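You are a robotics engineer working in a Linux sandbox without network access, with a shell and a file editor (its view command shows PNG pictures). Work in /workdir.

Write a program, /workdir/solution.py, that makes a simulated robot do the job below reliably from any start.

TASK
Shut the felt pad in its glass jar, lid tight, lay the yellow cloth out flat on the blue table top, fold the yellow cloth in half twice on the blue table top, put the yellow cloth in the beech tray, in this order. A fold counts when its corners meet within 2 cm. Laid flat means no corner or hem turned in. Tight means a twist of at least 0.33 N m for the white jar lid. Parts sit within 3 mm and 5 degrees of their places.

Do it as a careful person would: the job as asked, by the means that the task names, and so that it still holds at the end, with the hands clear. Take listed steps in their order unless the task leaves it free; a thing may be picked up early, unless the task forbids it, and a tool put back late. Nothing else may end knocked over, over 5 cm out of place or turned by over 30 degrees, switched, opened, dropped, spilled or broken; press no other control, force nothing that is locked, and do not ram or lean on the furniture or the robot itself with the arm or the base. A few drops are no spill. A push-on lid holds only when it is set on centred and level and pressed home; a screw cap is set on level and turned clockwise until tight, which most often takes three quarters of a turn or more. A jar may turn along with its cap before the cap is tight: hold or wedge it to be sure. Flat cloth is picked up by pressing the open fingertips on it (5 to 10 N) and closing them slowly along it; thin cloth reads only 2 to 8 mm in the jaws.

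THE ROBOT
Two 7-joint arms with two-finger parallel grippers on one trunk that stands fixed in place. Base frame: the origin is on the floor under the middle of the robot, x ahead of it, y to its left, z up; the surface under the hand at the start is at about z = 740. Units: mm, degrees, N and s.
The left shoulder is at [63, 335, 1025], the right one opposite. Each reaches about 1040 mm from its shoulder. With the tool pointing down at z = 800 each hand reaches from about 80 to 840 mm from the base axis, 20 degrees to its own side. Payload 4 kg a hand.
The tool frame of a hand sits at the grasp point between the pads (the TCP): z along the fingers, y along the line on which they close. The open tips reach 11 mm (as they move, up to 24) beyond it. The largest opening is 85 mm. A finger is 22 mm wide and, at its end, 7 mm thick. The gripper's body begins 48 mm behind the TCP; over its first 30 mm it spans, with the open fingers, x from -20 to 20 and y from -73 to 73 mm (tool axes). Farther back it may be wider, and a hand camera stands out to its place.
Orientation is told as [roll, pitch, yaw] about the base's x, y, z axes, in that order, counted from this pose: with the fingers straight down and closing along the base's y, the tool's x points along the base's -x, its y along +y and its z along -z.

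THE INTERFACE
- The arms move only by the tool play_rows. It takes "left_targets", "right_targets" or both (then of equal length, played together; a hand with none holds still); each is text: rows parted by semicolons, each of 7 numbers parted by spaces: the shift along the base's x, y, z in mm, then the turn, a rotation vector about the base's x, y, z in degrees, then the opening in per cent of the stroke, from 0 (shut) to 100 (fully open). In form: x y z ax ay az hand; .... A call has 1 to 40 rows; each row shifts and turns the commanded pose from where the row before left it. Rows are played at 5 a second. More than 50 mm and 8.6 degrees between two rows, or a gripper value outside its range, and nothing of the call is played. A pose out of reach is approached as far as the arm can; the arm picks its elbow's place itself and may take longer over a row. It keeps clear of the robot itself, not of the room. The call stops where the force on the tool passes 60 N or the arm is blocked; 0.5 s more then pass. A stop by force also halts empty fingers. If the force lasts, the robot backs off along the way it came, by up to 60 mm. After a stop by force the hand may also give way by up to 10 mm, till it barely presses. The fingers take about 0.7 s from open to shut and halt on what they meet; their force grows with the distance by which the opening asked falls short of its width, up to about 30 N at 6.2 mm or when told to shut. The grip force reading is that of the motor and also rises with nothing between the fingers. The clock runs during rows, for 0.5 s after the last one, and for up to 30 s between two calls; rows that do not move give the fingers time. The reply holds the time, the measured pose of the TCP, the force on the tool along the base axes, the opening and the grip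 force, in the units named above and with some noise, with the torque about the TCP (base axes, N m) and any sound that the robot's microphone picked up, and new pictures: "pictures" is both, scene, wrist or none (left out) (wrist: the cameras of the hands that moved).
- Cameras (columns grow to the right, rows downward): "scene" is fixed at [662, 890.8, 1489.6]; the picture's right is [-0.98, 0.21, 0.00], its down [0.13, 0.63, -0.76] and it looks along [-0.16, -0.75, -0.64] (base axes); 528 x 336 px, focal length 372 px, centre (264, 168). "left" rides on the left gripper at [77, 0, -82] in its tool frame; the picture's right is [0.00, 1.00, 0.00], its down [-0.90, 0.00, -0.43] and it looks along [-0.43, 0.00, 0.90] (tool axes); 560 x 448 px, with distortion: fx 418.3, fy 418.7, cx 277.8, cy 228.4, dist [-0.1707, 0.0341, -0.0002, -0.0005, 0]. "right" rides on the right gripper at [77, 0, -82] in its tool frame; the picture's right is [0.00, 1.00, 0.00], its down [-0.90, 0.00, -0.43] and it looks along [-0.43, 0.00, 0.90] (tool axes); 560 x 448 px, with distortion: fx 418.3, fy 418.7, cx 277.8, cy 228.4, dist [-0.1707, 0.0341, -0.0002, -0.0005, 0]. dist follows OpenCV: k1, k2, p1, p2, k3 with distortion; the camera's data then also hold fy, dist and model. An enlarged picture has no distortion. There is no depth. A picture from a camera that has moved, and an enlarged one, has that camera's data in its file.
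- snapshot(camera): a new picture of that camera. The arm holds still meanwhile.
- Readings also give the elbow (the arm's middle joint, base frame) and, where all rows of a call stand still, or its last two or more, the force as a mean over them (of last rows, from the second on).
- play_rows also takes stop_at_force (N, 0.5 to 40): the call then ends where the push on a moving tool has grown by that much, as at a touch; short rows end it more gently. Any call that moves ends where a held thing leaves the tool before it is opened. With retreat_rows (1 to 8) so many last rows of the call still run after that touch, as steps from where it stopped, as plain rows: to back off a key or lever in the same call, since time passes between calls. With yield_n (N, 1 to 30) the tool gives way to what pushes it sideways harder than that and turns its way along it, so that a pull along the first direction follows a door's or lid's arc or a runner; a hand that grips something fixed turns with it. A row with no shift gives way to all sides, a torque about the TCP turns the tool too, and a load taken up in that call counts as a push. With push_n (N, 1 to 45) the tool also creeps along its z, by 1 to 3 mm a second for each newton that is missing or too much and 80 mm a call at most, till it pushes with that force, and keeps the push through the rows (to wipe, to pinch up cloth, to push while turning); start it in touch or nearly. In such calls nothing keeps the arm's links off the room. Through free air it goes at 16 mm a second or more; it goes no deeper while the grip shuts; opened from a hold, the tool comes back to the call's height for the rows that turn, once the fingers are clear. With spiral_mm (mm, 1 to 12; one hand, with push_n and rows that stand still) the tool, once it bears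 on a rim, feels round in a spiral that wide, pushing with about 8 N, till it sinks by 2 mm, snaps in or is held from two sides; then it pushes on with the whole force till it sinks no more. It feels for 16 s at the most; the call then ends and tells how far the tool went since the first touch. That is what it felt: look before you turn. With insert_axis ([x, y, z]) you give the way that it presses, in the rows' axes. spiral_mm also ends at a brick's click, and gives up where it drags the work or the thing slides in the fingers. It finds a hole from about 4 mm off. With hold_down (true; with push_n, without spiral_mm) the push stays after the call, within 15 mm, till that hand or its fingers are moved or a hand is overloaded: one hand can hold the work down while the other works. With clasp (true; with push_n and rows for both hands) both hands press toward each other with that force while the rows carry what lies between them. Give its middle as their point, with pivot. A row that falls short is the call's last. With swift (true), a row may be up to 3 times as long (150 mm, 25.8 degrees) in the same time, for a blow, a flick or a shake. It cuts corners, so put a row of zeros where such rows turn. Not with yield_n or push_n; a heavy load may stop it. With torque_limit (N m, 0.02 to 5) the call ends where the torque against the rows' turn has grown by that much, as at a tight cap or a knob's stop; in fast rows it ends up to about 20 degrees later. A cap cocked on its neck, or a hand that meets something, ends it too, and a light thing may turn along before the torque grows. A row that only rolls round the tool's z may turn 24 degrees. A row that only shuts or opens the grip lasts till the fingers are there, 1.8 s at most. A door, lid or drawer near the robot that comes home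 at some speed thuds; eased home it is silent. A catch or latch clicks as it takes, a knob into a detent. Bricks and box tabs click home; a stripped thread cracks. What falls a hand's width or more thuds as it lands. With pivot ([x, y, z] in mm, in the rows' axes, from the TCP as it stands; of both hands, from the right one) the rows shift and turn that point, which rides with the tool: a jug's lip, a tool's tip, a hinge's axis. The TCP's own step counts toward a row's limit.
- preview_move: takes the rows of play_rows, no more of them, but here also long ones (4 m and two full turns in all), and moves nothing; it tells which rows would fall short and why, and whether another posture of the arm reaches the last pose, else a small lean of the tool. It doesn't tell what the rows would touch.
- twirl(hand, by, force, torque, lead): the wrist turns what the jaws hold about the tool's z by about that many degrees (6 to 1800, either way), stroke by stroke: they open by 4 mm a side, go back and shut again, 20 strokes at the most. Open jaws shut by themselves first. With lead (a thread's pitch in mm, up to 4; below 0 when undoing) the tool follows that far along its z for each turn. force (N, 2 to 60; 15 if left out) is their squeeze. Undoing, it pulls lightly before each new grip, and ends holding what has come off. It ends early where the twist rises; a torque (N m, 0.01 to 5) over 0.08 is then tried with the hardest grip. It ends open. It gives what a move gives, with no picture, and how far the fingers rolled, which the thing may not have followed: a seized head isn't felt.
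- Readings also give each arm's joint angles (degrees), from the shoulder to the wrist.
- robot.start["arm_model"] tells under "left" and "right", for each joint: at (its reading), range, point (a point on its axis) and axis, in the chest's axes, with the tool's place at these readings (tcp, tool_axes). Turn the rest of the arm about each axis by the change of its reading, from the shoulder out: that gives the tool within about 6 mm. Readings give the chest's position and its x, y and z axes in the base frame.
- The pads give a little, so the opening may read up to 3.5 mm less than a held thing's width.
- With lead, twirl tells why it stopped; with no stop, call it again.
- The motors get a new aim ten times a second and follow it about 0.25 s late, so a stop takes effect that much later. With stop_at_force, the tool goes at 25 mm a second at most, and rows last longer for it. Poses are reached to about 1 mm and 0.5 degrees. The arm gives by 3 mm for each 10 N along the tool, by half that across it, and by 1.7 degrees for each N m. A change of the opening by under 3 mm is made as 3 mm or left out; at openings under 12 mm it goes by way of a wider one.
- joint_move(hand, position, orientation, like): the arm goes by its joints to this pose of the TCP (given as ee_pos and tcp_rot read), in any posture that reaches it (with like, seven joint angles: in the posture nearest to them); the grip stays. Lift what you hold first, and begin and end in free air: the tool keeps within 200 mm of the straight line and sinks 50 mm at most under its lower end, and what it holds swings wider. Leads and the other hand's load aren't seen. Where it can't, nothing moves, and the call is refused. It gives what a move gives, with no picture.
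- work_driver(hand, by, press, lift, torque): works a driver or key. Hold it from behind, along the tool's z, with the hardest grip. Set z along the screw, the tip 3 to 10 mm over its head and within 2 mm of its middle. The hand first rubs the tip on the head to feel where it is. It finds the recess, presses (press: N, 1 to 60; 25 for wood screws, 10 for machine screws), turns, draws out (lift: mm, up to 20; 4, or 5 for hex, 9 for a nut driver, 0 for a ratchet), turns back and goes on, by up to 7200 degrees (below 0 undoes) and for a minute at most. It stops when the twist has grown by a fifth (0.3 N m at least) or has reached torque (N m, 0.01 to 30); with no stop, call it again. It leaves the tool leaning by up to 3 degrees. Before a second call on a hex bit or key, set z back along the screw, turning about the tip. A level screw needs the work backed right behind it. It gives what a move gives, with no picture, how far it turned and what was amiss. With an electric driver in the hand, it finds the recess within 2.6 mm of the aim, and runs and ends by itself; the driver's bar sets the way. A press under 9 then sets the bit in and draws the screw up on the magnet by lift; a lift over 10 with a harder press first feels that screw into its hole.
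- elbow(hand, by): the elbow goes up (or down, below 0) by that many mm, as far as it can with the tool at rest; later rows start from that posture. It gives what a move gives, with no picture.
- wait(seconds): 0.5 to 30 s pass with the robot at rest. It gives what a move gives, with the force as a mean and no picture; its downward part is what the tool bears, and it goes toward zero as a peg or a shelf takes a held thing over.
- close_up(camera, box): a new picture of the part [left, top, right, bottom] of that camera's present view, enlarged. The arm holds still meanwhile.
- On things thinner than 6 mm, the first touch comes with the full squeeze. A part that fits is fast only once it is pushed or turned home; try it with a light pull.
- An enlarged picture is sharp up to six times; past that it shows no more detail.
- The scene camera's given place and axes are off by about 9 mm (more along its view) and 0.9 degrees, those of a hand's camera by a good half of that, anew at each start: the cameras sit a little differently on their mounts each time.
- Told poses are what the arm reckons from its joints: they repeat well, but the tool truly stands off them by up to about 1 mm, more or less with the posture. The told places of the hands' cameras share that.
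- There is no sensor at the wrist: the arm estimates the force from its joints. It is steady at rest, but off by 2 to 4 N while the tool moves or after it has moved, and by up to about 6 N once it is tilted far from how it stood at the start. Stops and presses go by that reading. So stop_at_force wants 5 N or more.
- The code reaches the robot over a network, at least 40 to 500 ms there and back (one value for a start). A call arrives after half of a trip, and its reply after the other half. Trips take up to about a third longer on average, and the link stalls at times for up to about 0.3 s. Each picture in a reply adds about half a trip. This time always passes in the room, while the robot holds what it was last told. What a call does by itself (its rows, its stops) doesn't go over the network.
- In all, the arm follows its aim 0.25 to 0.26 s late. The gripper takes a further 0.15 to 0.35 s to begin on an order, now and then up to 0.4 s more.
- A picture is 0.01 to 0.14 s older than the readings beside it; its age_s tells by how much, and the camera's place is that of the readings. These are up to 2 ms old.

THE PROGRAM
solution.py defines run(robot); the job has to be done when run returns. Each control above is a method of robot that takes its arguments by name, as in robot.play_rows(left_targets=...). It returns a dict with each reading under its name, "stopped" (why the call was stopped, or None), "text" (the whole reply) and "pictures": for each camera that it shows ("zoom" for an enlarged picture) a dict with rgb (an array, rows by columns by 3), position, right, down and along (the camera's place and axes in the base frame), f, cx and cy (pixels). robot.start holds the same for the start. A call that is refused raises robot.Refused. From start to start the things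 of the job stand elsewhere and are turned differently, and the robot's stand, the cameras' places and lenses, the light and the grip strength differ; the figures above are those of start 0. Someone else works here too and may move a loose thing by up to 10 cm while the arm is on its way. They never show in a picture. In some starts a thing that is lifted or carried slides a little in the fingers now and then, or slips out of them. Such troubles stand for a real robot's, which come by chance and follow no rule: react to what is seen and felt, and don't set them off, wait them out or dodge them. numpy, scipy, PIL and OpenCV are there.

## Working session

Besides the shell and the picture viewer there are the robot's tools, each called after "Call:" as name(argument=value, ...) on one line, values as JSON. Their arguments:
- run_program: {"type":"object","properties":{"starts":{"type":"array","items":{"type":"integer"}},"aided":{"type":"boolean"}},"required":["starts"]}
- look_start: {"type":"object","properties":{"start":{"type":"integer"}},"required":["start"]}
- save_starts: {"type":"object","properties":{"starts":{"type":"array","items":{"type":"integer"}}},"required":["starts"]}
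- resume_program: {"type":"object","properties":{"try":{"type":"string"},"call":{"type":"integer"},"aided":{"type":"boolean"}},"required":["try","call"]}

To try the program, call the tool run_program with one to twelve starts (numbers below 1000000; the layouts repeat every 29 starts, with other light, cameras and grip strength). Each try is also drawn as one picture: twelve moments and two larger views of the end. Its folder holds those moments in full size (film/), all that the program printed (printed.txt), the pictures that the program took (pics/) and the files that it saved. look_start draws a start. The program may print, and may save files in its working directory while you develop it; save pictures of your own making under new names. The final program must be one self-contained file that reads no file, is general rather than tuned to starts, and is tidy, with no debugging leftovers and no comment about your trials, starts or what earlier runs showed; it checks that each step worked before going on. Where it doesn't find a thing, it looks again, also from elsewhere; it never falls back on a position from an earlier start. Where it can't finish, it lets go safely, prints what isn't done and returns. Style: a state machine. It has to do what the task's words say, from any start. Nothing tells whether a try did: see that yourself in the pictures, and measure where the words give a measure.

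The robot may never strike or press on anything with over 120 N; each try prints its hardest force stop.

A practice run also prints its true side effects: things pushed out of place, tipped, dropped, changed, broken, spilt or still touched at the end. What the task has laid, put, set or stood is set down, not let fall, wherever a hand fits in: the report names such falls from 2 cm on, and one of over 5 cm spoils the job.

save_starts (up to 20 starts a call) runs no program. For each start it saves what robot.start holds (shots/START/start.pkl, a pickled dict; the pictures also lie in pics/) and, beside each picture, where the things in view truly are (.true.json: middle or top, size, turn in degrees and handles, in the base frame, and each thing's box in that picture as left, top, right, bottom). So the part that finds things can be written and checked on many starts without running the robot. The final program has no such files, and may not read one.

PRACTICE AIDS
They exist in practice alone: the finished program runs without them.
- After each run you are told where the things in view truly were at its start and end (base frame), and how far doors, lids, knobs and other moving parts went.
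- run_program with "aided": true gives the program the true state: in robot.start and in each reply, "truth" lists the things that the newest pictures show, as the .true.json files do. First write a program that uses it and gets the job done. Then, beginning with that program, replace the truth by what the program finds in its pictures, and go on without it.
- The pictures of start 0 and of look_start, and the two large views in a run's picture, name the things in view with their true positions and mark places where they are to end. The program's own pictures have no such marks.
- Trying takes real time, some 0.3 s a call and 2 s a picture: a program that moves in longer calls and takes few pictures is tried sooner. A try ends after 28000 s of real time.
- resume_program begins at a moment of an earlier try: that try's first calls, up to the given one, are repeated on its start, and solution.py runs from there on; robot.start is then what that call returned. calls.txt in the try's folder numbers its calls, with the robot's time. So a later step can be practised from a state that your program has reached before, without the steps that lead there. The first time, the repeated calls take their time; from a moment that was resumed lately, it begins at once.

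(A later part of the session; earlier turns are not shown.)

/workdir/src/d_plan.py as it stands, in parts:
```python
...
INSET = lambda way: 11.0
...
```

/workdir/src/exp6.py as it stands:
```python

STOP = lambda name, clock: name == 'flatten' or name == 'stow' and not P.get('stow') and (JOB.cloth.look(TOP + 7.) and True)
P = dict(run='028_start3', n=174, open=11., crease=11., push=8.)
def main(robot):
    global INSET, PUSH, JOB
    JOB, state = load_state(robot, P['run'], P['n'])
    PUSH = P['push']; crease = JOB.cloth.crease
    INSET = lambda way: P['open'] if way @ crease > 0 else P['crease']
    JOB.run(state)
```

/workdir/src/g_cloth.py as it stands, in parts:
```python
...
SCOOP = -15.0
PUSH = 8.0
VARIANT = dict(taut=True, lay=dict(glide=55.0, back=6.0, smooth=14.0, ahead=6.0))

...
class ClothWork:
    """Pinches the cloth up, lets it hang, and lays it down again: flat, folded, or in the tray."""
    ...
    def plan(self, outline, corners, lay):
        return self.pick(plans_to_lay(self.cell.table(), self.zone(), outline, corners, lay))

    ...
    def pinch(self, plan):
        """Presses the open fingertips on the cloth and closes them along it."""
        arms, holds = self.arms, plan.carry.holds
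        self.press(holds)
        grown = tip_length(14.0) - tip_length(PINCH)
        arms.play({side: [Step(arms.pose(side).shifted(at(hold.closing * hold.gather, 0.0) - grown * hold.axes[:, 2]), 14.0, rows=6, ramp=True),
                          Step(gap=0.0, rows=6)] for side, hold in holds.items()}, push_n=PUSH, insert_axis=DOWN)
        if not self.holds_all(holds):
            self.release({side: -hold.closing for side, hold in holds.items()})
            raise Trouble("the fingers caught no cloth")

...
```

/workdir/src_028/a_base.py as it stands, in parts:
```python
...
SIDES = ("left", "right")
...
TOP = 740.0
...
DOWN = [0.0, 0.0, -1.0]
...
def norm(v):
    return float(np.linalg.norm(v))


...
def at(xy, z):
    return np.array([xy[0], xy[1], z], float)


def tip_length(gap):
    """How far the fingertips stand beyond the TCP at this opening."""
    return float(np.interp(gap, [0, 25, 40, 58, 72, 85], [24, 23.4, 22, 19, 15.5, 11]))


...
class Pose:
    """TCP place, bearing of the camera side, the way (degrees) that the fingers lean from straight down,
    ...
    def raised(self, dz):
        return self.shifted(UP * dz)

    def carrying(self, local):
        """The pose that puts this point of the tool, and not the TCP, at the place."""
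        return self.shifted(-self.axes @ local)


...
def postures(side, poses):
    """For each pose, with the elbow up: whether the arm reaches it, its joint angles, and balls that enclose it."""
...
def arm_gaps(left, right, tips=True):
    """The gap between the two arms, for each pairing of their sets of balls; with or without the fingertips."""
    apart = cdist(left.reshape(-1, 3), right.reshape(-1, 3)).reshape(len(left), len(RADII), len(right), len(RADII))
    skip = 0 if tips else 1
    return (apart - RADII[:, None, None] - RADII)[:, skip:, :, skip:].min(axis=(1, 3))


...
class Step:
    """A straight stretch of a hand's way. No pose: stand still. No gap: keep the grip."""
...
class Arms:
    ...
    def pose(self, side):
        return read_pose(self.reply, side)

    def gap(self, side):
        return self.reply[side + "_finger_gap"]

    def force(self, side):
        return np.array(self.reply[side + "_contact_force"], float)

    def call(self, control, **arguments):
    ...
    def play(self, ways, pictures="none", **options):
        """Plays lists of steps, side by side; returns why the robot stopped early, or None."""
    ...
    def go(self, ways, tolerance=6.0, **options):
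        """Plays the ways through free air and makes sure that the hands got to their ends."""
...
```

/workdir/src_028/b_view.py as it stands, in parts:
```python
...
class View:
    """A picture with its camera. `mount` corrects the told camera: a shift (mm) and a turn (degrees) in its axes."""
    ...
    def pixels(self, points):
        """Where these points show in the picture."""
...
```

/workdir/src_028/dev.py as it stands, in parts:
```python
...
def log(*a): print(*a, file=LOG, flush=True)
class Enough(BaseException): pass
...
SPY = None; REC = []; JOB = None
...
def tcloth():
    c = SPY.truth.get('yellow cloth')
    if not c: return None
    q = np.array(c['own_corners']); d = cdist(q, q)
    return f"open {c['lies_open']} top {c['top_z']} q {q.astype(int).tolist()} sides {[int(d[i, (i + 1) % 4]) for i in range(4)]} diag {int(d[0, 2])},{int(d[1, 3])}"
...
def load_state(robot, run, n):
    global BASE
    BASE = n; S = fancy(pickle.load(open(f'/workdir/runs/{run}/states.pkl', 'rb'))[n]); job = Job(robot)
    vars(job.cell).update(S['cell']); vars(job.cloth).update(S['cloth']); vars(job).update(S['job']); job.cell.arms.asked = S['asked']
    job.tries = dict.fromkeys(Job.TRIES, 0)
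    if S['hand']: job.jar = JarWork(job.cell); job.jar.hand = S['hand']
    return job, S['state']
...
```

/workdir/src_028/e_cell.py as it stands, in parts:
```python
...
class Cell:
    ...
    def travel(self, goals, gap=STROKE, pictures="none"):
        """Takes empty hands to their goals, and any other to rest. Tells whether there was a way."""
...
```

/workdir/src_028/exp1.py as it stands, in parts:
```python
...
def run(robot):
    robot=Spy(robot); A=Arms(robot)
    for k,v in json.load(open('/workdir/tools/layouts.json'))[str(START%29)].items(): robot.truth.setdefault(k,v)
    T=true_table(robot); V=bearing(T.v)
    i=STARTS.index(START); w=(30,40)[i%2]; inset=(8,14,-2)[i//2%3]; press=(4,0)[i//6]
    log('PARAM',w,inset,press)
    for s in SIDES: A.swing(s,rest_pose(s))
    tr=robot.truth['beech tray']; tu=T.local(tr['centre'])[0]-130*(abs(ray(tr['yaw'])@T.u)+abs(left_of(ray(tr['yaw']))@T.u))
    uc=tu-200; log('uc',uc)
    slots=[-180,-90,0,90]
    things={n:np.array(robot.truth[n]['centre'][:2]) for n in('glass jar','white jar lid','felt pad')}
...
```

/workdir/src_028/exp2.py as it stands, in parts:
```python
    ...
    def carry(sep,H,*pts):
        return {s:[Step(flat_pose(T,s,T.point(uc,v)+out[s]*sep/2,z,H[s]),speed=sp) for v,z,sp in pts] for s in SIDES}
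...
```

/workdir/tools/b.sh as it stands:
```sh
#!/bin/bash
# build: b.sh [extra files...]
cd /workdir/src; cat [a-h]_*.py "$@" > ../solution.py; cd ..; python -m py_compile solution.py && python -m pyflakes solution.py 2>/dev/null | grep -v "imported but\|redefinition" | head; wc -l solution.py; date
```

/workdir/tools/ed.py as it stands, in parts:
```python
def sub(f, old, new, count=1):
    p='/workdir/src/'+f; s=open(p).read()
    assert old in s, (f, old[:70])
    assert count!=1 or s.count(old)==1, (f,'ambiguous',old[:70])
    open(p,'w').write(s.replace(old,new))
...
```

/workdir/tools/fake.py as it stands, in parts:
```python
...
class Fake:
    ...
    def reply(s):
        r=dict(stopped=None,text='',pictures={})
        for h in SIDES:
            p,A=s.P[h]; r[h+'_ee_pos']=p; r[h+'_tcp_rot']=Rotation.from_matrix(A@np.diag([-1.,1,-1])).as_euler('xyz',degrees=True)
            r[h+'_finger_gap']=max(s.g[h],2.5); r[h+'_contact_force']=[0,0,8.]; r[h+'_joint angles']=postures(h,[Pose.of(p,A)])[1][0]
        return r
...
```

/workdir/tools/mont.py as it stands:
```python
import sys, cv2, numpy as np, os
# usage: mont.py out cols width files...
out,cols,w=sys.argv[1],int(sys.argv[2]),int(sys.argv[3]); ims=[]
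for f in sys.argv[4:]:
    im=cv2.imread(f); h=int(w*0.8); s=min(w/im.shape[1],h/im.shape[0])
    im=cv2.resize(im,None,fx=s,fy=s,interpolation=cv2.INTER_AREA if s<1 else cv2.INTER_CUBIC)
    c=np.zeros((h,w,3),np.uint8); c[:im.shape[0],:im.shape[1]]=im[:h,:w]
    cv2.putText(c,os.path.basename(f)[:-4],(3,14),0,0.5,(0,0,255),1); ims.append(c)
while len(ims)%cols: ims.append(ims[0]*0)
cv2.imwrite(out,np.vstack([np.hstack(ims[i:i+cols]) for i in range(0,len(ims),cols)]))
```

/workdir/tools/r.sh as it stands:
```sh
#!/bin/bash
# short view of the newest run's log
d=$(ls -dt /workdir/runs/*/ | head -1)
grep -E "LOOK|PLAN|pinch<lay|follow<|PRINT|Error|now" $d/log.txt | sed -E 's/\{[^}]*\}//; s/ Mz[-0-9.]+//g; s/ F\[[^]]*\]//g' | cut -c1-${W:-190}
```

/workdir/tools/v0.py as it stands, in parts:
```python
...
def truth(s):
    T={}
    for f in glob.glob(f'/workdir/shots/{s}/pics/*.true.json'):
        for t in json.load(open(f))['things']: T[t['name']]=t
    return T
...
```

View /workdir/out/m.png

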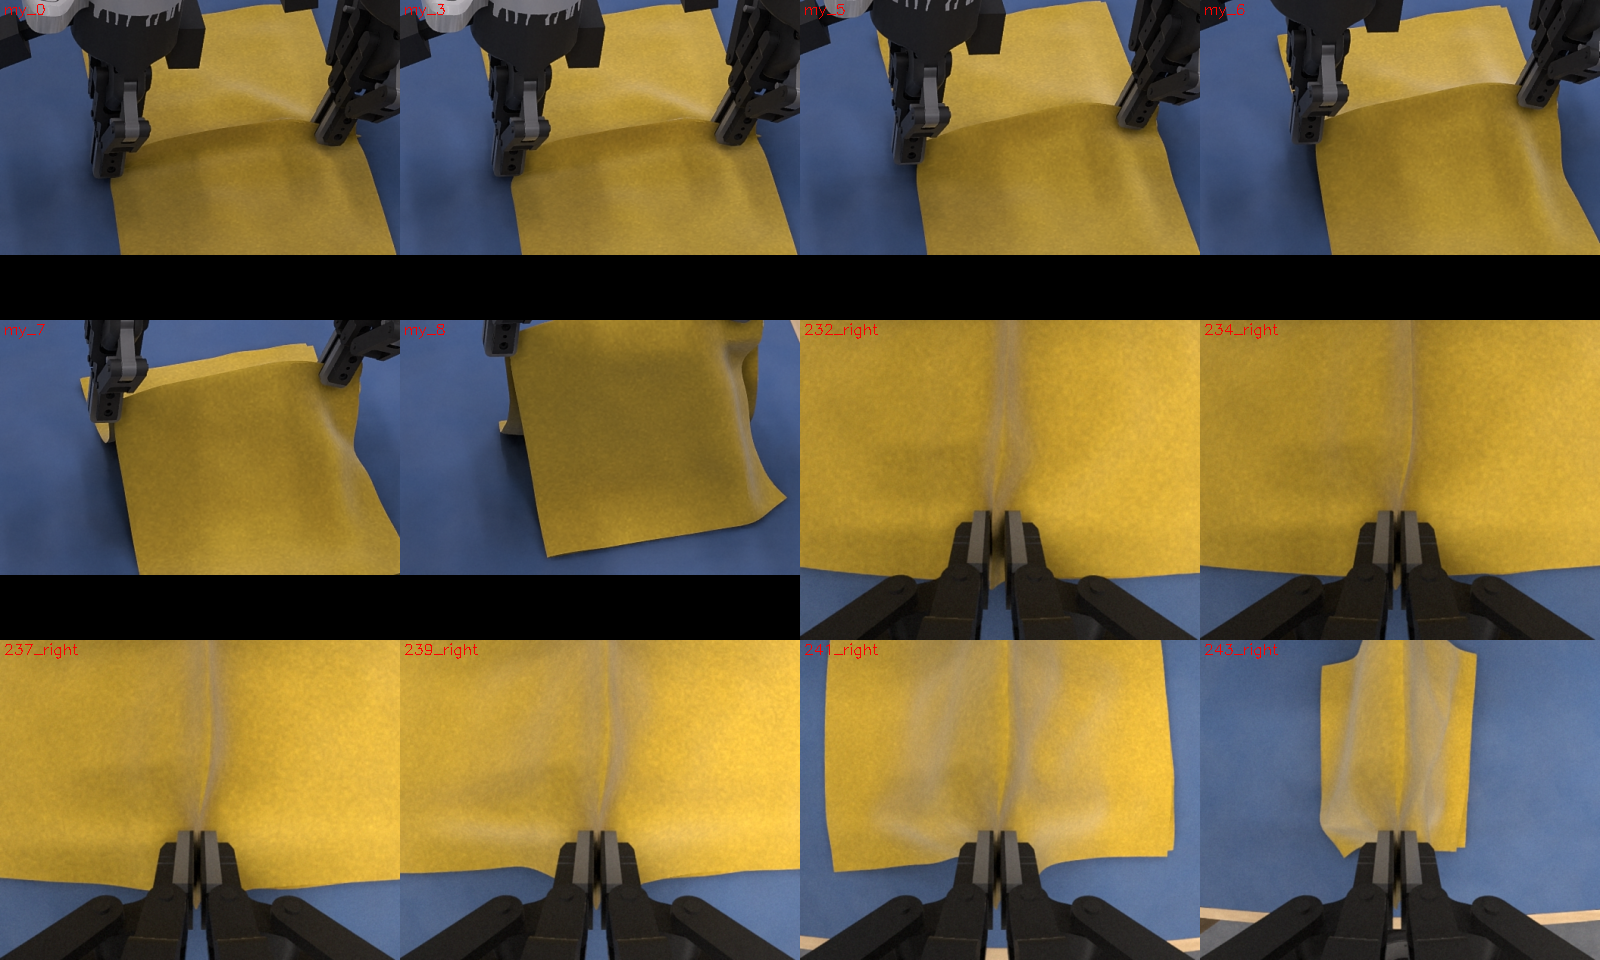

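```bash
cd /workdir && grep -E "now|r (probe|pinch|press)" runs/032_start3/log.txt | sed -E 's/open.*//; s/ Mz[-0-9.]+//g' | cut -c1-220; cat runs/032_start3/calls.txt | tail -32 | head -12 | cut -c1-400
```

```text
[10] 460.0s 2r press<pinch  |l [720.2  32.5 774.2] h0 l[8 0] F[0.1 1.1 0.9] gap 50.4/0 |r [550.   32.1 776.1] h0 l[24  0] F[ 0.3 -0.5  0.9] gap 50.1/0
[11] 462.5s 9r press<pinch {'push_n': 8.0} |l [720.7  31.8 763.3] h0 l[8 0] F[-0.2  1.3  7.7] gap 51.2/1 |r [549.9  32.7 764.7] h0 l[24  0] F[ 0.3 -1.5  7.6] gap 50.4/1
[12] 470.8s 12r pinch<probe {'push_n': 8.0} |l [720.3  30.9 766.6] h0 l[8 0] F[-0.6 -1.   8.1] gap 6.4/8 |r [550.  33. 768.] h0 l[24  0] F[ 0.1 -0.8  7.7] gap 6.8/5
   now 0 {'left': (6.4, 7.9), 'right': (6.8, 4.7)} 
   now 1 {'left': (6.4, 8.4), 'right': (6.8, 4.6)} 
[16] 475.5s 4r probe<fold  |l [720.3  30.9 766.6] h0 l[8 0] F[-0.6 -0.8  8.3] gap 6.4/8 |r [550.  33. 768.] h0 l[24  0] F[ 0.  -1.   7.7] gap 6.8/5
   now 2 {'left': (6.4, 8.5), 'right': (6.8, 4.6)} 
[18] 477.6s 3r probe<fold {'pictures': 'wrist'} |l [719.8  31.3 766.9] h0 l[8 0] F[-0.5 -0.6  4.8] gap 2.3/24 |r [549.9  32.8 768.2] h0 l[24  0] F[1.1 0.  4.6] gap 6.4/4
   now 3 {'left': (2.3, 24.3), 'right': (6.4, 4.2)} 
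[20] 479.8s 3r probe<fold {'pictures': 'wrist'} |l [719.7  32.4 767.8] h0 l[8 0] F[0.  0.2 0.5] gap 2.3/25 |r [548.2  32.1 771. ] h0 l[24  0] F[1.  1.2 0.8] gap 2.9/25
   now 4 {'left': (2.3, 25.1), 'right': (2.9, 25.0)} 
[22] 481.8s 4r probe<fold {'pictures': 'wrist'} |l [719.2  32.6 779.9] h0 l[8 0] F[0.4 0.6 0.1] gap 2.3/24 |r [548.2  32.  782.3] h0 l[24  0] F[ 1.3  0.2 -0.1] gap 2.9/25
   now 5 {'left': (2.3, 24.3), 'right': (2.9, 25.0)} 
[24] 483.9s 5r probe<fold {'pictures': 'wrist'} |l [719.9  32.5 799.7] h0 l[8 0] F[-0.1  1.2  1. ] gap 2.3/24 |r [548.7  32.1 802.8] h0 l[24  0] F[ 0.9 -0.1 -0.6] gap 2.9/24
   now 6 {'left': (2.3, 24.5), 'right': (2.9, 24.1)} 
[26] 486.5s 7r probe<fold {'pictures': 'wrist'} |l [719.2  32.7 839.9] h0 l[8 0] F[ 0.6  0.6 -0.2] gap 2.3/25 |r [548.1  32.  842.7] h0 l[24  0] F[ 1.3 -1.  -0.3] gap 2.9/26
   now 7 {'left': (2.3, 24.9), 'right': (2.9, 25.5)} 
[28] 489.7s 10r probe<fold {'pictures': 'wrist'} |l [719.2  32.4 900.1] h0 l[8 0] F[-0.2  0.8 -0.9] gap 2.3/25 |r [548.2  32.1 902.4] h0 l[24  0] F[ 0.6 -0.1  0.3] gap 2.9/25
   now 8 {'left': (2.3, 24.6), 'right': (2.9, 24.8)} 
172 439.3 s play_rows
173 441.6 s play_rows
174 443.0 s play_rows
175 443.2 s preview_move
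176 447.2 s play_rows
177 447.8 s close_up
178 450.6 s preview_move
179 453.9 s play_rows
180 454.1 s preview_move
181 454.2 s snapshot
182 454.5 s preview_move
183 458.8 s play_rows
```

```bash
cd /workdir && python - <<'E'
import sys; sys.path.insert(0,'/workdir/tools')
from ed import *
sub('g_cloth.py','Step(gap=0.0, rows=6)]','Step(gap=GRIP, rows=6)]')
sub('g_cloth.py','PUSH = 8.0','PUSH = 8.0\nGRIP = 0.0')
sub('exp6.py',"global INSET, PUSH, JOB","global INSET, PUSH, JOB, GRIP")
sub('exp6.py',"PUSH = P['push'];","PUSH = P['push']; GRIP = P.get('grip', 0.);")
E
cat > src/exp7.py <<'E'

def shot(A, tag):
    r = SPY.close_up(camera='scene', box=BOX)['pictures']['zoom']['rgb']
    cv2.imwrite(f'my_{tag}.png', r[:, :, ::-1])
    log('   now', tag, *[f"{s[0]} {A.gap(s)}/{A.reply[s + '_grasp_force']:.0f}" for s in SIDES], tcloth())
def probe(c, plan):
    global BOX
    A = c.arms; holds = plan.carry.holds
    v = View(SPY.snapshot(camera='scene')['pictures']['scene']); px = np.ravel(v.pixels(at(plan.carry.middle, TOP + 100.)))
    BOX = [int(x) for x in (px[0] - 70, px[1] - 60, px[0] + 70, px[1] + 60)]
    c.pinch(plan); shot(A, 0)
    for k, dz in enumerate((15., 100., 100.)):
        A.play({s: [Step(A.pose(s).raised(dz), speed=100.), Step(rows=2)] for s in holds}); shot(A, 1 + k)
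    A.call('wait', seconds=2.); shot(A, 4)
    raise Enough()
ClothWork.lay_down = probe
E
echo "P.update(grip=4.5)" > src/p.py; tools/b.sh dev.py exp6.py exp7.py p.py
```

```text
1966 solution.py
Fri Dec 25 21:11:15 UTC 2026
```

Call:
resume_program(try="028_start3", call=174, aided=true)

```text
start 3: the program ran to its end; ended at 477 s after 21 calls; force stops 0; side effects: buff cloth is still touched; picture: runs/033_start3/film.png
truly, at the start (base frame, mm): glass jar middle [612.0, 37.0, 770.0], turned 30.0 degrees; felt pad middle [754.0, 148.0, 752.0], turned -19.0 degrees; white jar lid middle [623.0, 242.0, 747.0], turned 144.0 degrees; yellow cloth middle [683.0, -120.0, 764.0], its own corners [[663.0, -126.0, 741.0], [650.0, -242.0, 741.0], [787.0, -109.0, 741.0], [732.0, 23.0, 749.0]], 22% lying open; blue table top top [700.0, -140.0, 740.0], turned 90.0 degrees; cloth tray top [734.0, -454.0, 746.0], turned -98.0 degrees
truly, at the end (base frame, mm): glass jar middle [503.0, 322.0, 770.0], turned -49.0 degrees; white jar lid middle [503.0, 322.0, 796.0], turned 130.0 degrees; yellow cloth middle [613.0, 33.0, 817.0], its own corners [[469.0, 20.0, 809.0], [485.0, 18.0, 802.0], [570.0, -22.0, 744.0], [591.0, 89.0, 742.0]], 11% lying open; blue table top top [700.0, -140.0, 740.0], turned 90.0 degrees; cloth tray top [734.0, -454.0, 746.0], turned -98.0 degrees
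```

```bash
cd /workdir && W=160 tools/r.sh | tail -6; d=runs/033_start3; python tools/mont.py out/m.png 3 400 $d/my_{2,3,4}.png
```

```text
   now 0 l 5.2/3 r 5.6/5 open 0.45 top 765.0 q [[542, 190, 743], [532, -124, 743], [534, -127, 741], [544, 187, 741]] sides [314, 4, 314, 4] diag 317,311
   now 1 l 4.0/0 r 3.6/1 open 0.46 top 773.0 q [[536, 189, 743], [535, -128, 743], [537, -130, 741], [540, 187, 741]] sides [317, 3, 317, 4] diag 319,315
   now 2 l 4.0/0 r 3.6/0 open 0.29 top 869.0 q [[534, 124, 743], [540, -70, 743], [542, -70, 741], [539, 121, 741]] sides [194, 2, 191, 6] diag 194,191
      ! stopped in row 7 (left hand): the held thing left the tool; the commanded pose is now the measured one
   now 3 l 3.6/0 r 3.6/0 open 0.11 top 972.0 q [[468, 24, 809], [485, 22, 802], [570, -22, 745], [591, 89, 742]] sides [18, 111, 113, 154] diag 128,139
   now 4 l 3.6/0 r 3.6/0 open 0.11 top 971.0 q [[469, 20, 809], [485, 18, 802], [570, -22, 744], [591, 89, 742]] sides [17, 110, 112, 155] diag 127,140
```

View /workdir/out/m.png

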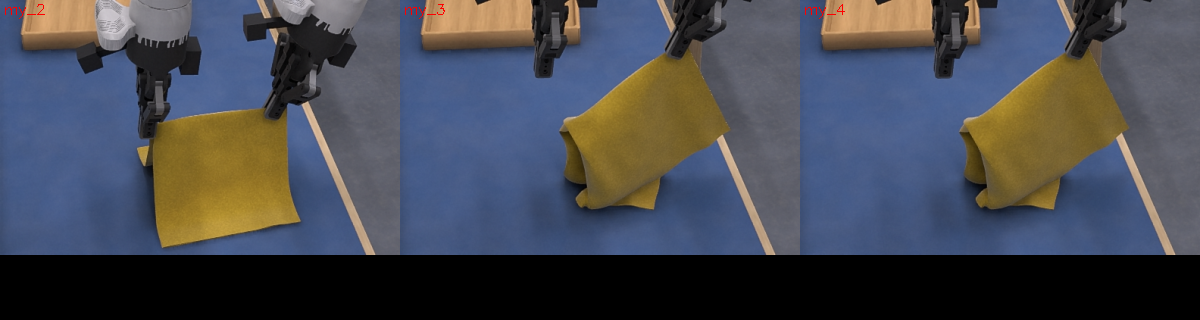

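```bash
cd /workdir && echo "P.update(grip=1.5)" > src/p.py; tools/b.sh dev.py exp6.py exp7.py p.py
```

```text
1966 solution.py
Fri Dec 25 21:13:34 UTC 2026
```

Call:
resume_program(try="028_start3", call=174, aided=true)

```text
start 3: the program ran to its end; ended at 482 s after 21 calls; force stops 0; side effects: buff cloth is still touched; picture: runs/034_start3/film.png
truly, at the start (base frame, mm): glass jar middle [612.0, 37.0, 770.0], turned 30.0 degrees; felt pad middle [754.0, 148.0, 752.0], turned -19.0 degrees; white jar lid middle [623.0, 242.0, 747.0], turned 144.0 degrees; yellow cloth middle [683.0, -120.0, 764.0], its own corners [[663.0, -126.0, 741.0], [650.0, -242.0, 741.0], [787.0, -109.0, 741.0], [732.0, 23.0, 749.0]], 22% lying open; blue table top top [700.0, -140.0, 740.0], turned 90.0 degrees; cloth tray top [734.0, -454.0, 746.0], turned -98.0 degrees
truly, at the end (base frame, mm): glass jar middle [503.0, 322.0, 770.0], turned -49.0 degrees; white jar lid middle [503.0, 322.0, 796.0], turned 130.0 degrees; yellow cloth middle [649.0, 31.0, 860.0], its own corners [[535.0, 37.0, 795.0], [540.0, 27.0, 796.0], [638.0, 39.0, 741.0], [630.0, 73.0, 741.0]], 11% lying open; blue table top top [700.0, -140.0, 740.0], turned 90.0 degrees; cloth tray top [734.0, -454.0, 746.0], turned -98.0 degrees
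```

```bash
cd /workdir && W=160 tools/r.sh | tail -6; d=runs/034_start3; python tools/mont.py out/m.png 3 400 $d/my_{2,3,4}.png
```

```text
  PLAN fold True span 165->0.0 cost 39 turn 90 way 90 edge [-115 -151] l[-165   13] cl-0 tilt8 r[-165 -151] cl-0 tilt24
   now 0 l 6.4/8 r 4.0/24 open 0.45 top 768.0 q [[539, 187, 743], [532, -125, 743], [534, -127, 741], [543, 187, 741]] sides [312, 3, 314, 4] diag 314,312
   now 1 l 2.9/25 r 2.3/25 open 0.45 top 776.0 q [[532, 187, 743], [534, -127, 743], [536, -130, 741], [537, 188, 741]] sides [314, 4, 318, 5] diag 317,315
   now 2 l 2.9/24 r 2.3/25 open 0.28 top 872.0 q [[530, 116, 743], [536, -56, 742], [540, -53, 741], [536, 116, 741]] sides [172, 5, 169, 6] diag 169,172
   now 3 l 2.9/25 r 2.3/25 open 0.1 top 972.0 q [[536, 34, 794], [540, 27, 796], [638, 39, 741], [630, 73, 741]] sides [8, 113, 34, 114] diag 115,115
   now 4 l 2.9/25 r 2.3/25 open 0.11 top 972.0 q [[535, 37, 794], [540, 27, 796], [638, 39, 741], [630, 73, 741]] sides [11, 113, 34, 114] diag 115,115
```

View /workdir/out/m.png

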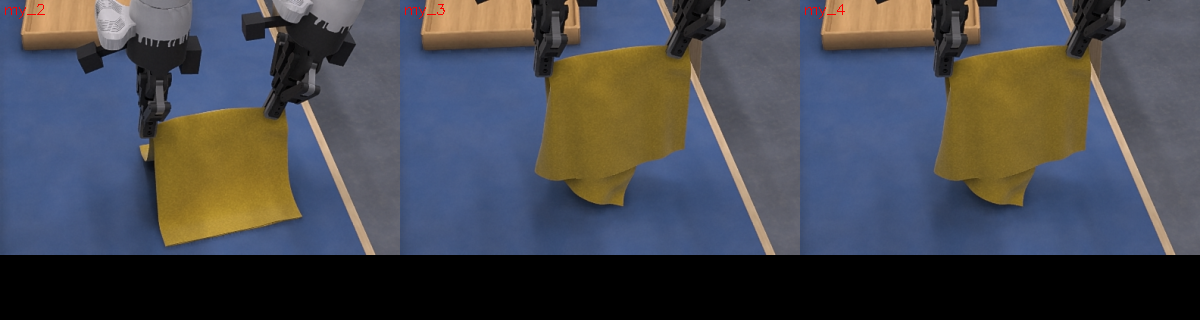

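```bash
cd /workdir && cat > src/exp8.py <<'E'

STOP = lambda name, clock: False
def main(robot):
    job, state = load_state(robot, '028_start3', 174); A = job.cell.arms; cell = job.cell; s = 'right'; k = [0]
    def shot(tag):
        r = SPY.close_up(camera=s, box=[170, 200, 390, 400])['pictures']['zoom']['rgb']
        cv2.imwrite(f'my_{k[0]:02d}_{tag}.png', r[:, :, ::-1]); k[0] += 1
        log('   now', tag, f"{A.gap(s)}/{A.reply[s + '_grasp_force']:.0f} z {A.pose(s).p[2]:.1f}", tcloth())
    W = P['w']; tilt = P['tilt']
    pose = Pose(at((538. + P['inset'], 29.), TOP + 1.), 180., (tilt, 0.)).carrying([11. * np.sign(tilt), 0, tip_length(W)])
    cell.travel({s: pose.raised(70.)}, W)
    A.go({s: [Step(pose.raised(12.), speed=150.)]}, tolerance=12.)
    A.play({s: [Step(rows=9)]}, push_n=8., insert_axis=DOWN); shot('pressed')
    for g in (30., 14., 0.):
        A.play({s: [Step(gap=g, rows=3, ramp=g > 0)]}, push_n=8., insert_axis=DOWN); shot(f'g{g:.0f}')
    for dz in (10., 40., 60., 100.):
        A.play({s: [Step(A.pose(s).raised(dz), speed=100.), Step(rows=2)]}); shot(f'up{dz:.0f}')
P = dict(w=50., tilt=0., inset=11.)
E
tools/b.sh dev.py exp8.py
```

```text
1958 solution.py
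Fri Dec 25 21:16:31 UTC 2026
```

Call:
resume_program(try="028_start3", call=174, aided=true)

```text
start 3: the program ran to its end; ended at 475 s after 20 calls; force stops 0; side effects: buff cloth is still touched; picture: runs/035_start3/film.png
truly, at the start (base frame, mm): glass jar middle [612.0, 37.0, 770.0], turned 30.0 degrees; felt pad middle [754.0, 148.0, 752.0], turned -19.0 degrees; white jar lid middle [623.0, 242.0, 747.0], turned 144.0 degrees; yellow cloth middle [683.0, -120.0, 764.0], its own corners [[663.0, -126.0, 741.0], [650.0, -242.0, 741.0], [787.0, -109.0, 741.0], [732.0, 23.0, 749.0]], 22% lying open; blue table top top [700.0, -140.0, 740.0], turned 90.0 degrees; cloth tray top [734.0, -454.0, 746.0], turned -98.0 degrees
truly, at the end (base frame, mm): glass jar middle [503.0, 322.0, 770.0], turned -49.0 degrees; white jar lid middle [503.0, 322.0, 796.0], turned 130.0 degrees; yellow cloth middle [588.0, 30.0, 805.0], its own corners [[515.0, 18.0, 790.0], [534.0, 1.0, 787.0], [536.0, -145.0, 741.0], [536.0, 199.0, 742.0]], 30% lying open; blue table top top [700.0, -140.0, 740.0], turned 90.0 degrees; cloth tray top [734.0, -454.0, 746.0], turned -98.0 degrees
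```

```bash
cd /workdir && W=130 tools/r.sh | tail -8; d=runs/035_start3; python tools/mont.py out/m.png 4 400 $d/my_*.png
```

```text
   now pressed 50.4/1 z 763.4 open 0.51 top 748.0 q [[537, 209, 743], [537, -148, 743], [541, -152, 741], [538, 204, 741]] sides [
   now g30 30.0/2 z 766.0 open 0.5 top 758.0 q [[531, 201, 743], [530, -136, 743], [535, -143, 741], [535, 198, 741]] sides [337, 
   now g14 14.0/2 z 766.7 open 0.5 top 760.0 q [[526, 192, 743], [523, -125, 743], [535, -143, 741], [535, 198, 742]] sides [317, 
   now g0 5.2/2 z 766.6 open 0.49 top 760.0 q [[523, 188, 742], [523, -125, 743], [535, -143, 741], [535, 198, 742]] sides [313, 2
   now up10 2.3/25 z 771.5 open 0.49 top 764.0 q [[522, 187, 742], [523, -126, 743], [535, -144, 741], [535, 198, 742]] sides [313
   now up40 2.3/25 z 811.7 open 0.49 top 804.0 q [[506, 169, 741], [515, -113, 741], [535, -144, 741], [535, 198, 742]] sides [282
   now up60 2.3/25 z 870.4 open 0.46 top 863.0 q [[483, 104, 741], [491, -41, 741], [535, -144, 741], [536, 198, 742]] sides [145,
   now up100 2.3/25 z 970.6 open 0.3 top 963.0 q [[516, 24, 789], [535, 6, 786], [536, -145, 741], [536, 199, 742]] sides [26, 157
```

View /workdir/out/m.png

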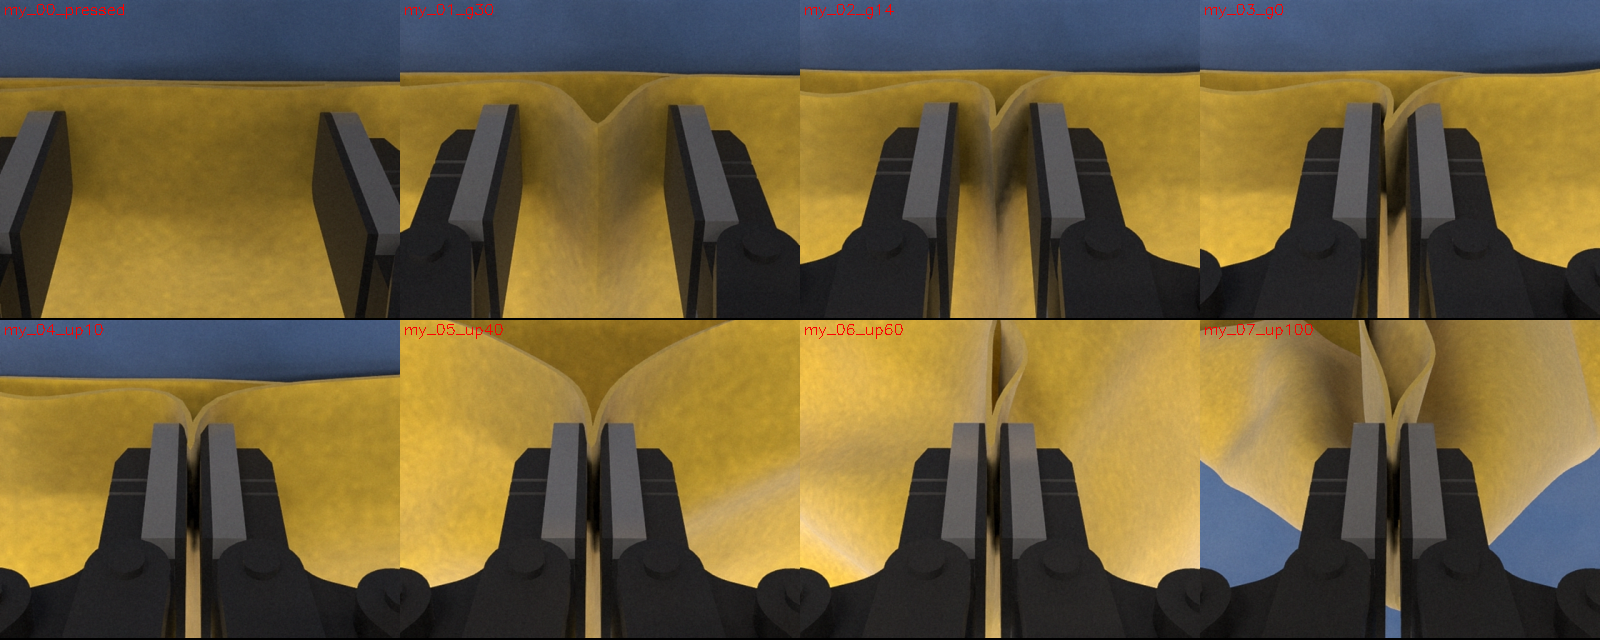

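```bash
cd /workdir && cat > src/exp8.py <<'E'

STOP = lambda name, clock: False
def main(robot):
    job, state = load_state(robot, '028_start3', 174); A = job.cell.arms; cell = job.cell; s = 'right'; o = 'left'; k = [0]
    def shot(tag):
        r = SPY.close_up(camera=s, box=[170, 200, 390, 400])['pictures']['zoom']['rgb']
        cv2.imwrite(f'my_{k[0]:02d}_{tag}.png', r[:, :, ::-1]); k[0] += 1
        log('   now', tag, *[f"{A.gap(s)}/{A.reply[s + '_grasp_force']:.0f} z {A.pose(s).p[2]:.1f}" for s in SIDES], tcloth())
    W = P['w']; tilt = P['tilt']
    pose = Pose(at((538. + P['inset'], 29.), TOP + 1.), 180., (tilt, 0.)).carrying([11. * np.sign(tilt), 0, tip_length(W)])
    far = Pose(at((722. - 14., 29.), TOP + 1.), 0., (0., 0.)).carrying([0., 0, tip_length(50.)])
    log('   now gap', arm_gaps(postures('left', [far])[2], postures('right', [pose])[2]), postures('left', [far])[0])
    cell.travel({s: pose.raised(70.), o: far.raised(70.)}, 50.)
    A.go({s: [Step(pose.raised(30.), W, speed=150.)], o: [Step(far.raised(12.), speed=150.)]}, tolerance=12.)
    A.play({o: [Step(rows=9)]}, push_n=8., insert_axis=DOWN)
    A.play({o: [Step(gap=14., rows=6, ramp=True), Step(gap=0., rows=2)]}, push_n=8., insert_axis=DOWN); shot('far')
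    A.play({o: [Step(A.pose(o).raised(P['up']), speed=60.), Step(rows=2)]}); shot('farup')
    A.go({s: [Step(pose.raised(8.), speed=100.)]}, tolerance=12.)
    A.play({s: [Step(rows=9)]}, push_n=8., insert_axis=DOWN); shot('pressed')
    for g in (30., 14., 0.):
        A.play({s: [Step(gap=g, rows=3, ramp=g > 0)]}, push_n=8., insert_axis=DOWN); shot(f'g{g:.0f}')
    for z in (800., 990.):
        A.play({s: [Step(A.pose(s).raised(z - A.pose(s).p[2]), speed=100.), Step(rows=2)] for s in SIDES}); shot(f'up{z:.0f}')
P = dict(w=50., tilt=0., inset=11., up=20.)
E
tools/b.sh dev.py exp8.py
```

```text
1964 solution.py
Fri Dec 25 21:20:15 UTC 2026
```

Call:
resume_program(try="028_start3", call=174, aided=true)

```text
start 3: the program ran to its end; ended at 486 s after 22 calls; force stops 0; side effects: buff cloth is still touched; picture: runs/036_start3/film.png
truly, at the start (base frame, mm): glass jar middle [612.0, 37.0, 770.0], turned 30.0 degrees; felt pad middle [754.0, 148.0, 752.0], turned -19.0 degrees; white jar lid middle [623.0, 242.0, 747.0], turned 144.0 degrees; yellow cloth middle [683.0, -120.0, 764.0], its own corners [[663.0, -126.0, 741.0], [650.0, -242.0, 741.0], [787.0, -109.0, 741.0], [732.0, 23.0, 749.0]], 22% lying open; blue table top top [700.0, -140.0, 740.0], turned 90.0 degrees; cloth tray top [734.0, -454.0, 746.0], turned -98.0 degrees
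truly, at the end (base frame, mm): glass jar middle [503.0, 322.0, 770.0], turned -49.0 degrees; white jar lid middle [503.0, 322.0, 796.0], turned 130.0 degrees; yellow cloth middle [633.0, 30.0, 795.0], its own corners [[537.0, 91.0, 741.0], [545.0, -31.0, 741.0], [564.0, -61.0, 741.0], [553.0, 96.0, 741.0]], 23% lying open; blue table top top [700.0, -140.0, 740.0], turned 90.0 degrees
```

```bash
cd /workdir && W=150 tools/r.sh | tail -9; d=runs/036_start3; python tools/mont.py out/m.png 4 400 $d/my_*.png
```

```text
   now gap [[-36.3]] [ True]
   now far 4.0/25 z 766.1 50.1/0 z 790.8 open 0.49 top 760.0 q [[555, 207, 743], [553, -147, 743], [557, -150, 741], [556, 202, 741]] sides [354, 5, 3
   now farup 4.0/24 z 778.1 50.1/0 z 790.7 open 0.48 top 771.0 q [[555, 207, 743], [554, -146, 743], [558, -149, 741], [556, 202, 741]] sides [353, 5,
   now pressed 4.0/24 z 778.4 50.8/2 z 763.3 open 0.49 top 771.0 q [[555, 207, 743], [554, -146, 743], [558, -149, 741], [556, 202, 741]] sides [353, 
   now g30 4.0/25 z 778.3 28.9/2 z 766.0 open 0.47 top 771.0 q [[548, 198, 743], [546, -133, 743], [555, -145, 741], [551, 196, 741]] sides [331, 15, 
   now g14 4.0/25 z 778.3 13.7/3 z 766.5 open 0.47 top 771.0 q [[542, 191, 743], [542, -127, 743], [555, -145, 741], [550, 194, 741]] sides [318, 22, 
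   now g0 4.0/25 z 778.3 2.9/9 z 766.4 open 0.46 top 771.0 q [[540, 190, 743], [542, -127, 743], [555, -145, 741], [550, 194, 741]] sides [317, 22, 33
   now up800 4.0/25 z 800.1 2.9/10 z 793.7 open 0.45 top 793.0 q [[540, 184, 743], [545, -126, 743], [558, -143, 741], [550, 189, 742]] sides [310, 21
   now up990 4.0/25 z 893.4 2.9/10 z 891.0 open 0.23 top 886.0 q [[537, 91, 741], [545, -31, 741], [564, -61, 741], [553, 96, 741]] sides [122, 35, 15
```

View /workdir/out/m.png

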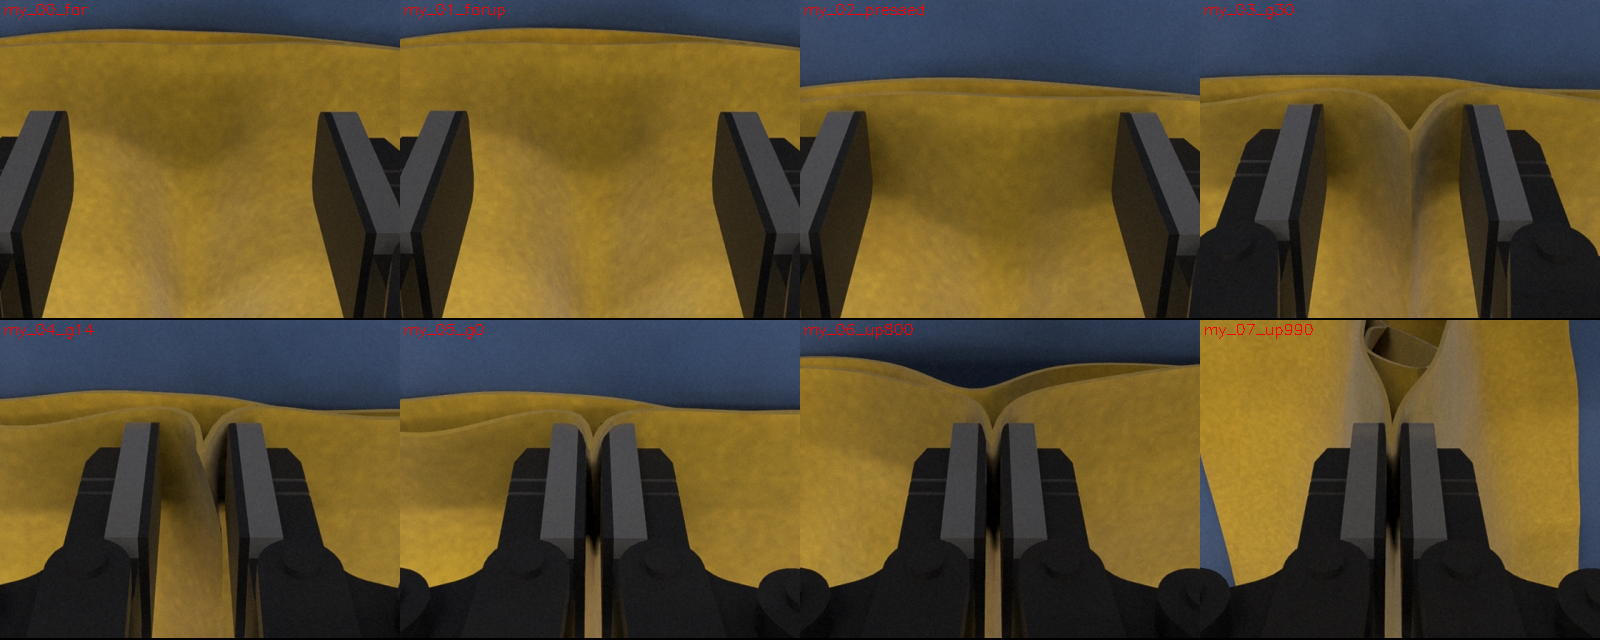

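```bash
cd /workdir && cat > src/exp8.py <<'E'

STOP = lambda name, clock: False
def main(robot):
    job, state = load_state(robot, '028_start3', 174); A = job.cell.arms; cell = job.cell; s = 'right'
    def shot(tag):
        r = SPY.close_up(camera=s, box=[170, 190, 390, 390])['pictures']['zoom']['rgb']
        cv2.imwrite(f'my_{tag}.png', r[:, :, ::-1])
        q = np.array(SPY.truth['yellow cloth']['own_corners'])
        log('   now', tag, f"{A.gap(s)}/{A.reply[s + '_grasp_force']:.0f} z {A.pose(s).p[2]:.1f} upper {norm(q[0]-q[1]):.0f} lower {norm(q[2]-q[3]):.0f}")
    for k, (y, W, tilt, inset, push, rows) in enumerate(TESTS):
        SPY.snapshot(camera='scene'); q = np.array(SPY.truth['yellow cloth']['own_corners']); x = np.interp(y, [q[1][1], q[0][1]], [q[1][0], q[0][0]])
        pose = Pose(at((x + inset, y), TOP + 1.), 180., (tilt, 0.)).carrying([11. * np.sign(tilt), 0, tip_length(W)])
        if not k: cell.travel({s: pose.raised(70.)}, W)
        A.go({s: [Step(pose.raised(25.), W, speed=150.), Step(pose.raised(8.), speed=150.)]}, tolerance=12.)
        A.play({s: [Step(rows=10)]}, push_n=push, insert_axis=DOWN); log('   now pressed', A.pose(s).p[2] - pose.p[2] + 1., A.force(s))
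        A.play({s: [Step(gap=14., rows=rows, ramp=True), Step(gap=0., rows=2)]}, push_n=push, insert_axis=DOWN)
        A.play({s: [Step(A.pose(s).raised(20. + push * .3), speed=100.), Step(rows=2)]}); shot(f'{k}_w{W}_t{tilt}_i{inset}_p{push}_r{rows}')
        A.play({s: [Step(A.pose(s).raised(-14.), speed=100.)]})
        A.play({s: [Step(rows=5)]}, push_n=6., insert_axis=DOWN)
        A.play({s: [Step(gap=W, rows=3, ramp=True)]}, push_n=6., insert_axis=DOWN)
        A.play({s: [Step(A.pose(s).raised(30.), speed=150.)]})
TESTS = [(29, 50, 0, 11, 22, 6), (-40, 50, 24, 11, 22, 6), (70, 80, 0, 11, 8, 8), (-90, 50, 0, 11, 3, 6), (0, 50, 0, 11, 8, 1), (-60, 50, 0, 40, 8, 6), (50, 50, 0, 11, 38, 6), (-20, 30, 0, 11, 8, 4)]
E
tools/b.sh dev.py exp8.py
```

```text
1962 solution.py
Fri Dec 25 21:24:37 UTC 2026
```

Call:
resume_program(try="028_start3", call=174, aided=true)

```text
start 3: the program ran to its end; ended at 648 s after 83 calls; force stops 0; side effects: none; picture: runs/037_start3/film.png
truly, at the start (base frame, mm): glass jar middle [612.0, 37.0, 770.0], turned 30.0 degrees; felt pad middle [754.0, 148.0, 752.0], turned -19.0 degrees; white jar lid middle [623.0, 242.0, 747.0], turned 144.0 degrees; yellow cloth middle [683.0, -120.0, 764.0], its own corners [[663.0, -126.0, 741.0], [650.0, -242.0, 741.0], [787.0, -109.0, 741.0], [732.0, 23.0, 749.0]], 22% lying open; blue table top top [700.0, -140.0, 740.0], turned 90.0 degrees; cloth tray top [734.0, -454.0, 746.0], turned -98.0 degrees
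truly, at the end (base frame, mm): glass jar middle [503.0, 322.0, 770.0], turned -49.0 degrees; white jar lid middle [503.0, 322.0, 796.0], turned 130.0 degrees; yellow cloth middle [575.0, 13.0, 745.0], its own corners [[433.0, 86.0, 741.0], [494.0, -128.0, 743.0], [495.0, -135.0, 741.0], [492.0, 183.0, 742.0]], 47% lying open; blue table top top [700.0, -140.0, 740.0], turned 90.0 degrees; cloth tray top [734.0, -454.0, 746.0], turned -98.0 degrees
```

```bash
cd /workdir && W=150 tools/r.sh | tail -18; d=runs/037_start3; python tools/mont.py out/m.png 4 400 $d/my_*.png
```

```text
   now pressed 1.7666666666666515 [-3.3 -4.  22.1]
   now 0_w50_t0_i11_p22_r6 2.3/24 z 777.3 upper 315 lower 323
   now pressed 0.8504726207665954 [-2.1 -1.  21.7]
   now 1_w50_t24_i11_p22_r6 12.0/21 z 780.5 upper 300 lower 313
   now pressed 1.9692307692307622 [-0.4 -0.6  8.3]
   now 2_w80_t0_i11_p8_r8 4.0/26 z 782.7 upper 263 lower 287
   now pressed 3.6666666666666288 [ 0.9 -0.2  0.7]
   now 3_w50_t0_i11_p3_r6 2.3/25 z 785.5 upper 284 lower 337
   now pressed 2.8666666666666742 [ 0.  -2.   7.3]
   now 4_w50_t0_i11_p8_r1 3.6/25 z 784.4 upper 265 lower 298
   now pressed 3.066666666666606 [ 0.7 -1.   7.5]
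   now 5_w50_t0_i40_p8_r6 2.3/24 z 784.1 upper 284 lower 324
   now pressed -24.633333333333326 [2.6 0.9 8.4]
   now 6_w50_t0_i11_p38_r6 84.8/2 z 736.9 upper 284 lower 306
   now pressed 3.1666666666667425 [ 0.6 -1.1  7.8]
   now 7_w30_t0_i11_p8_r4 2.3/25 z 784.3 upper 216 lower 313
```

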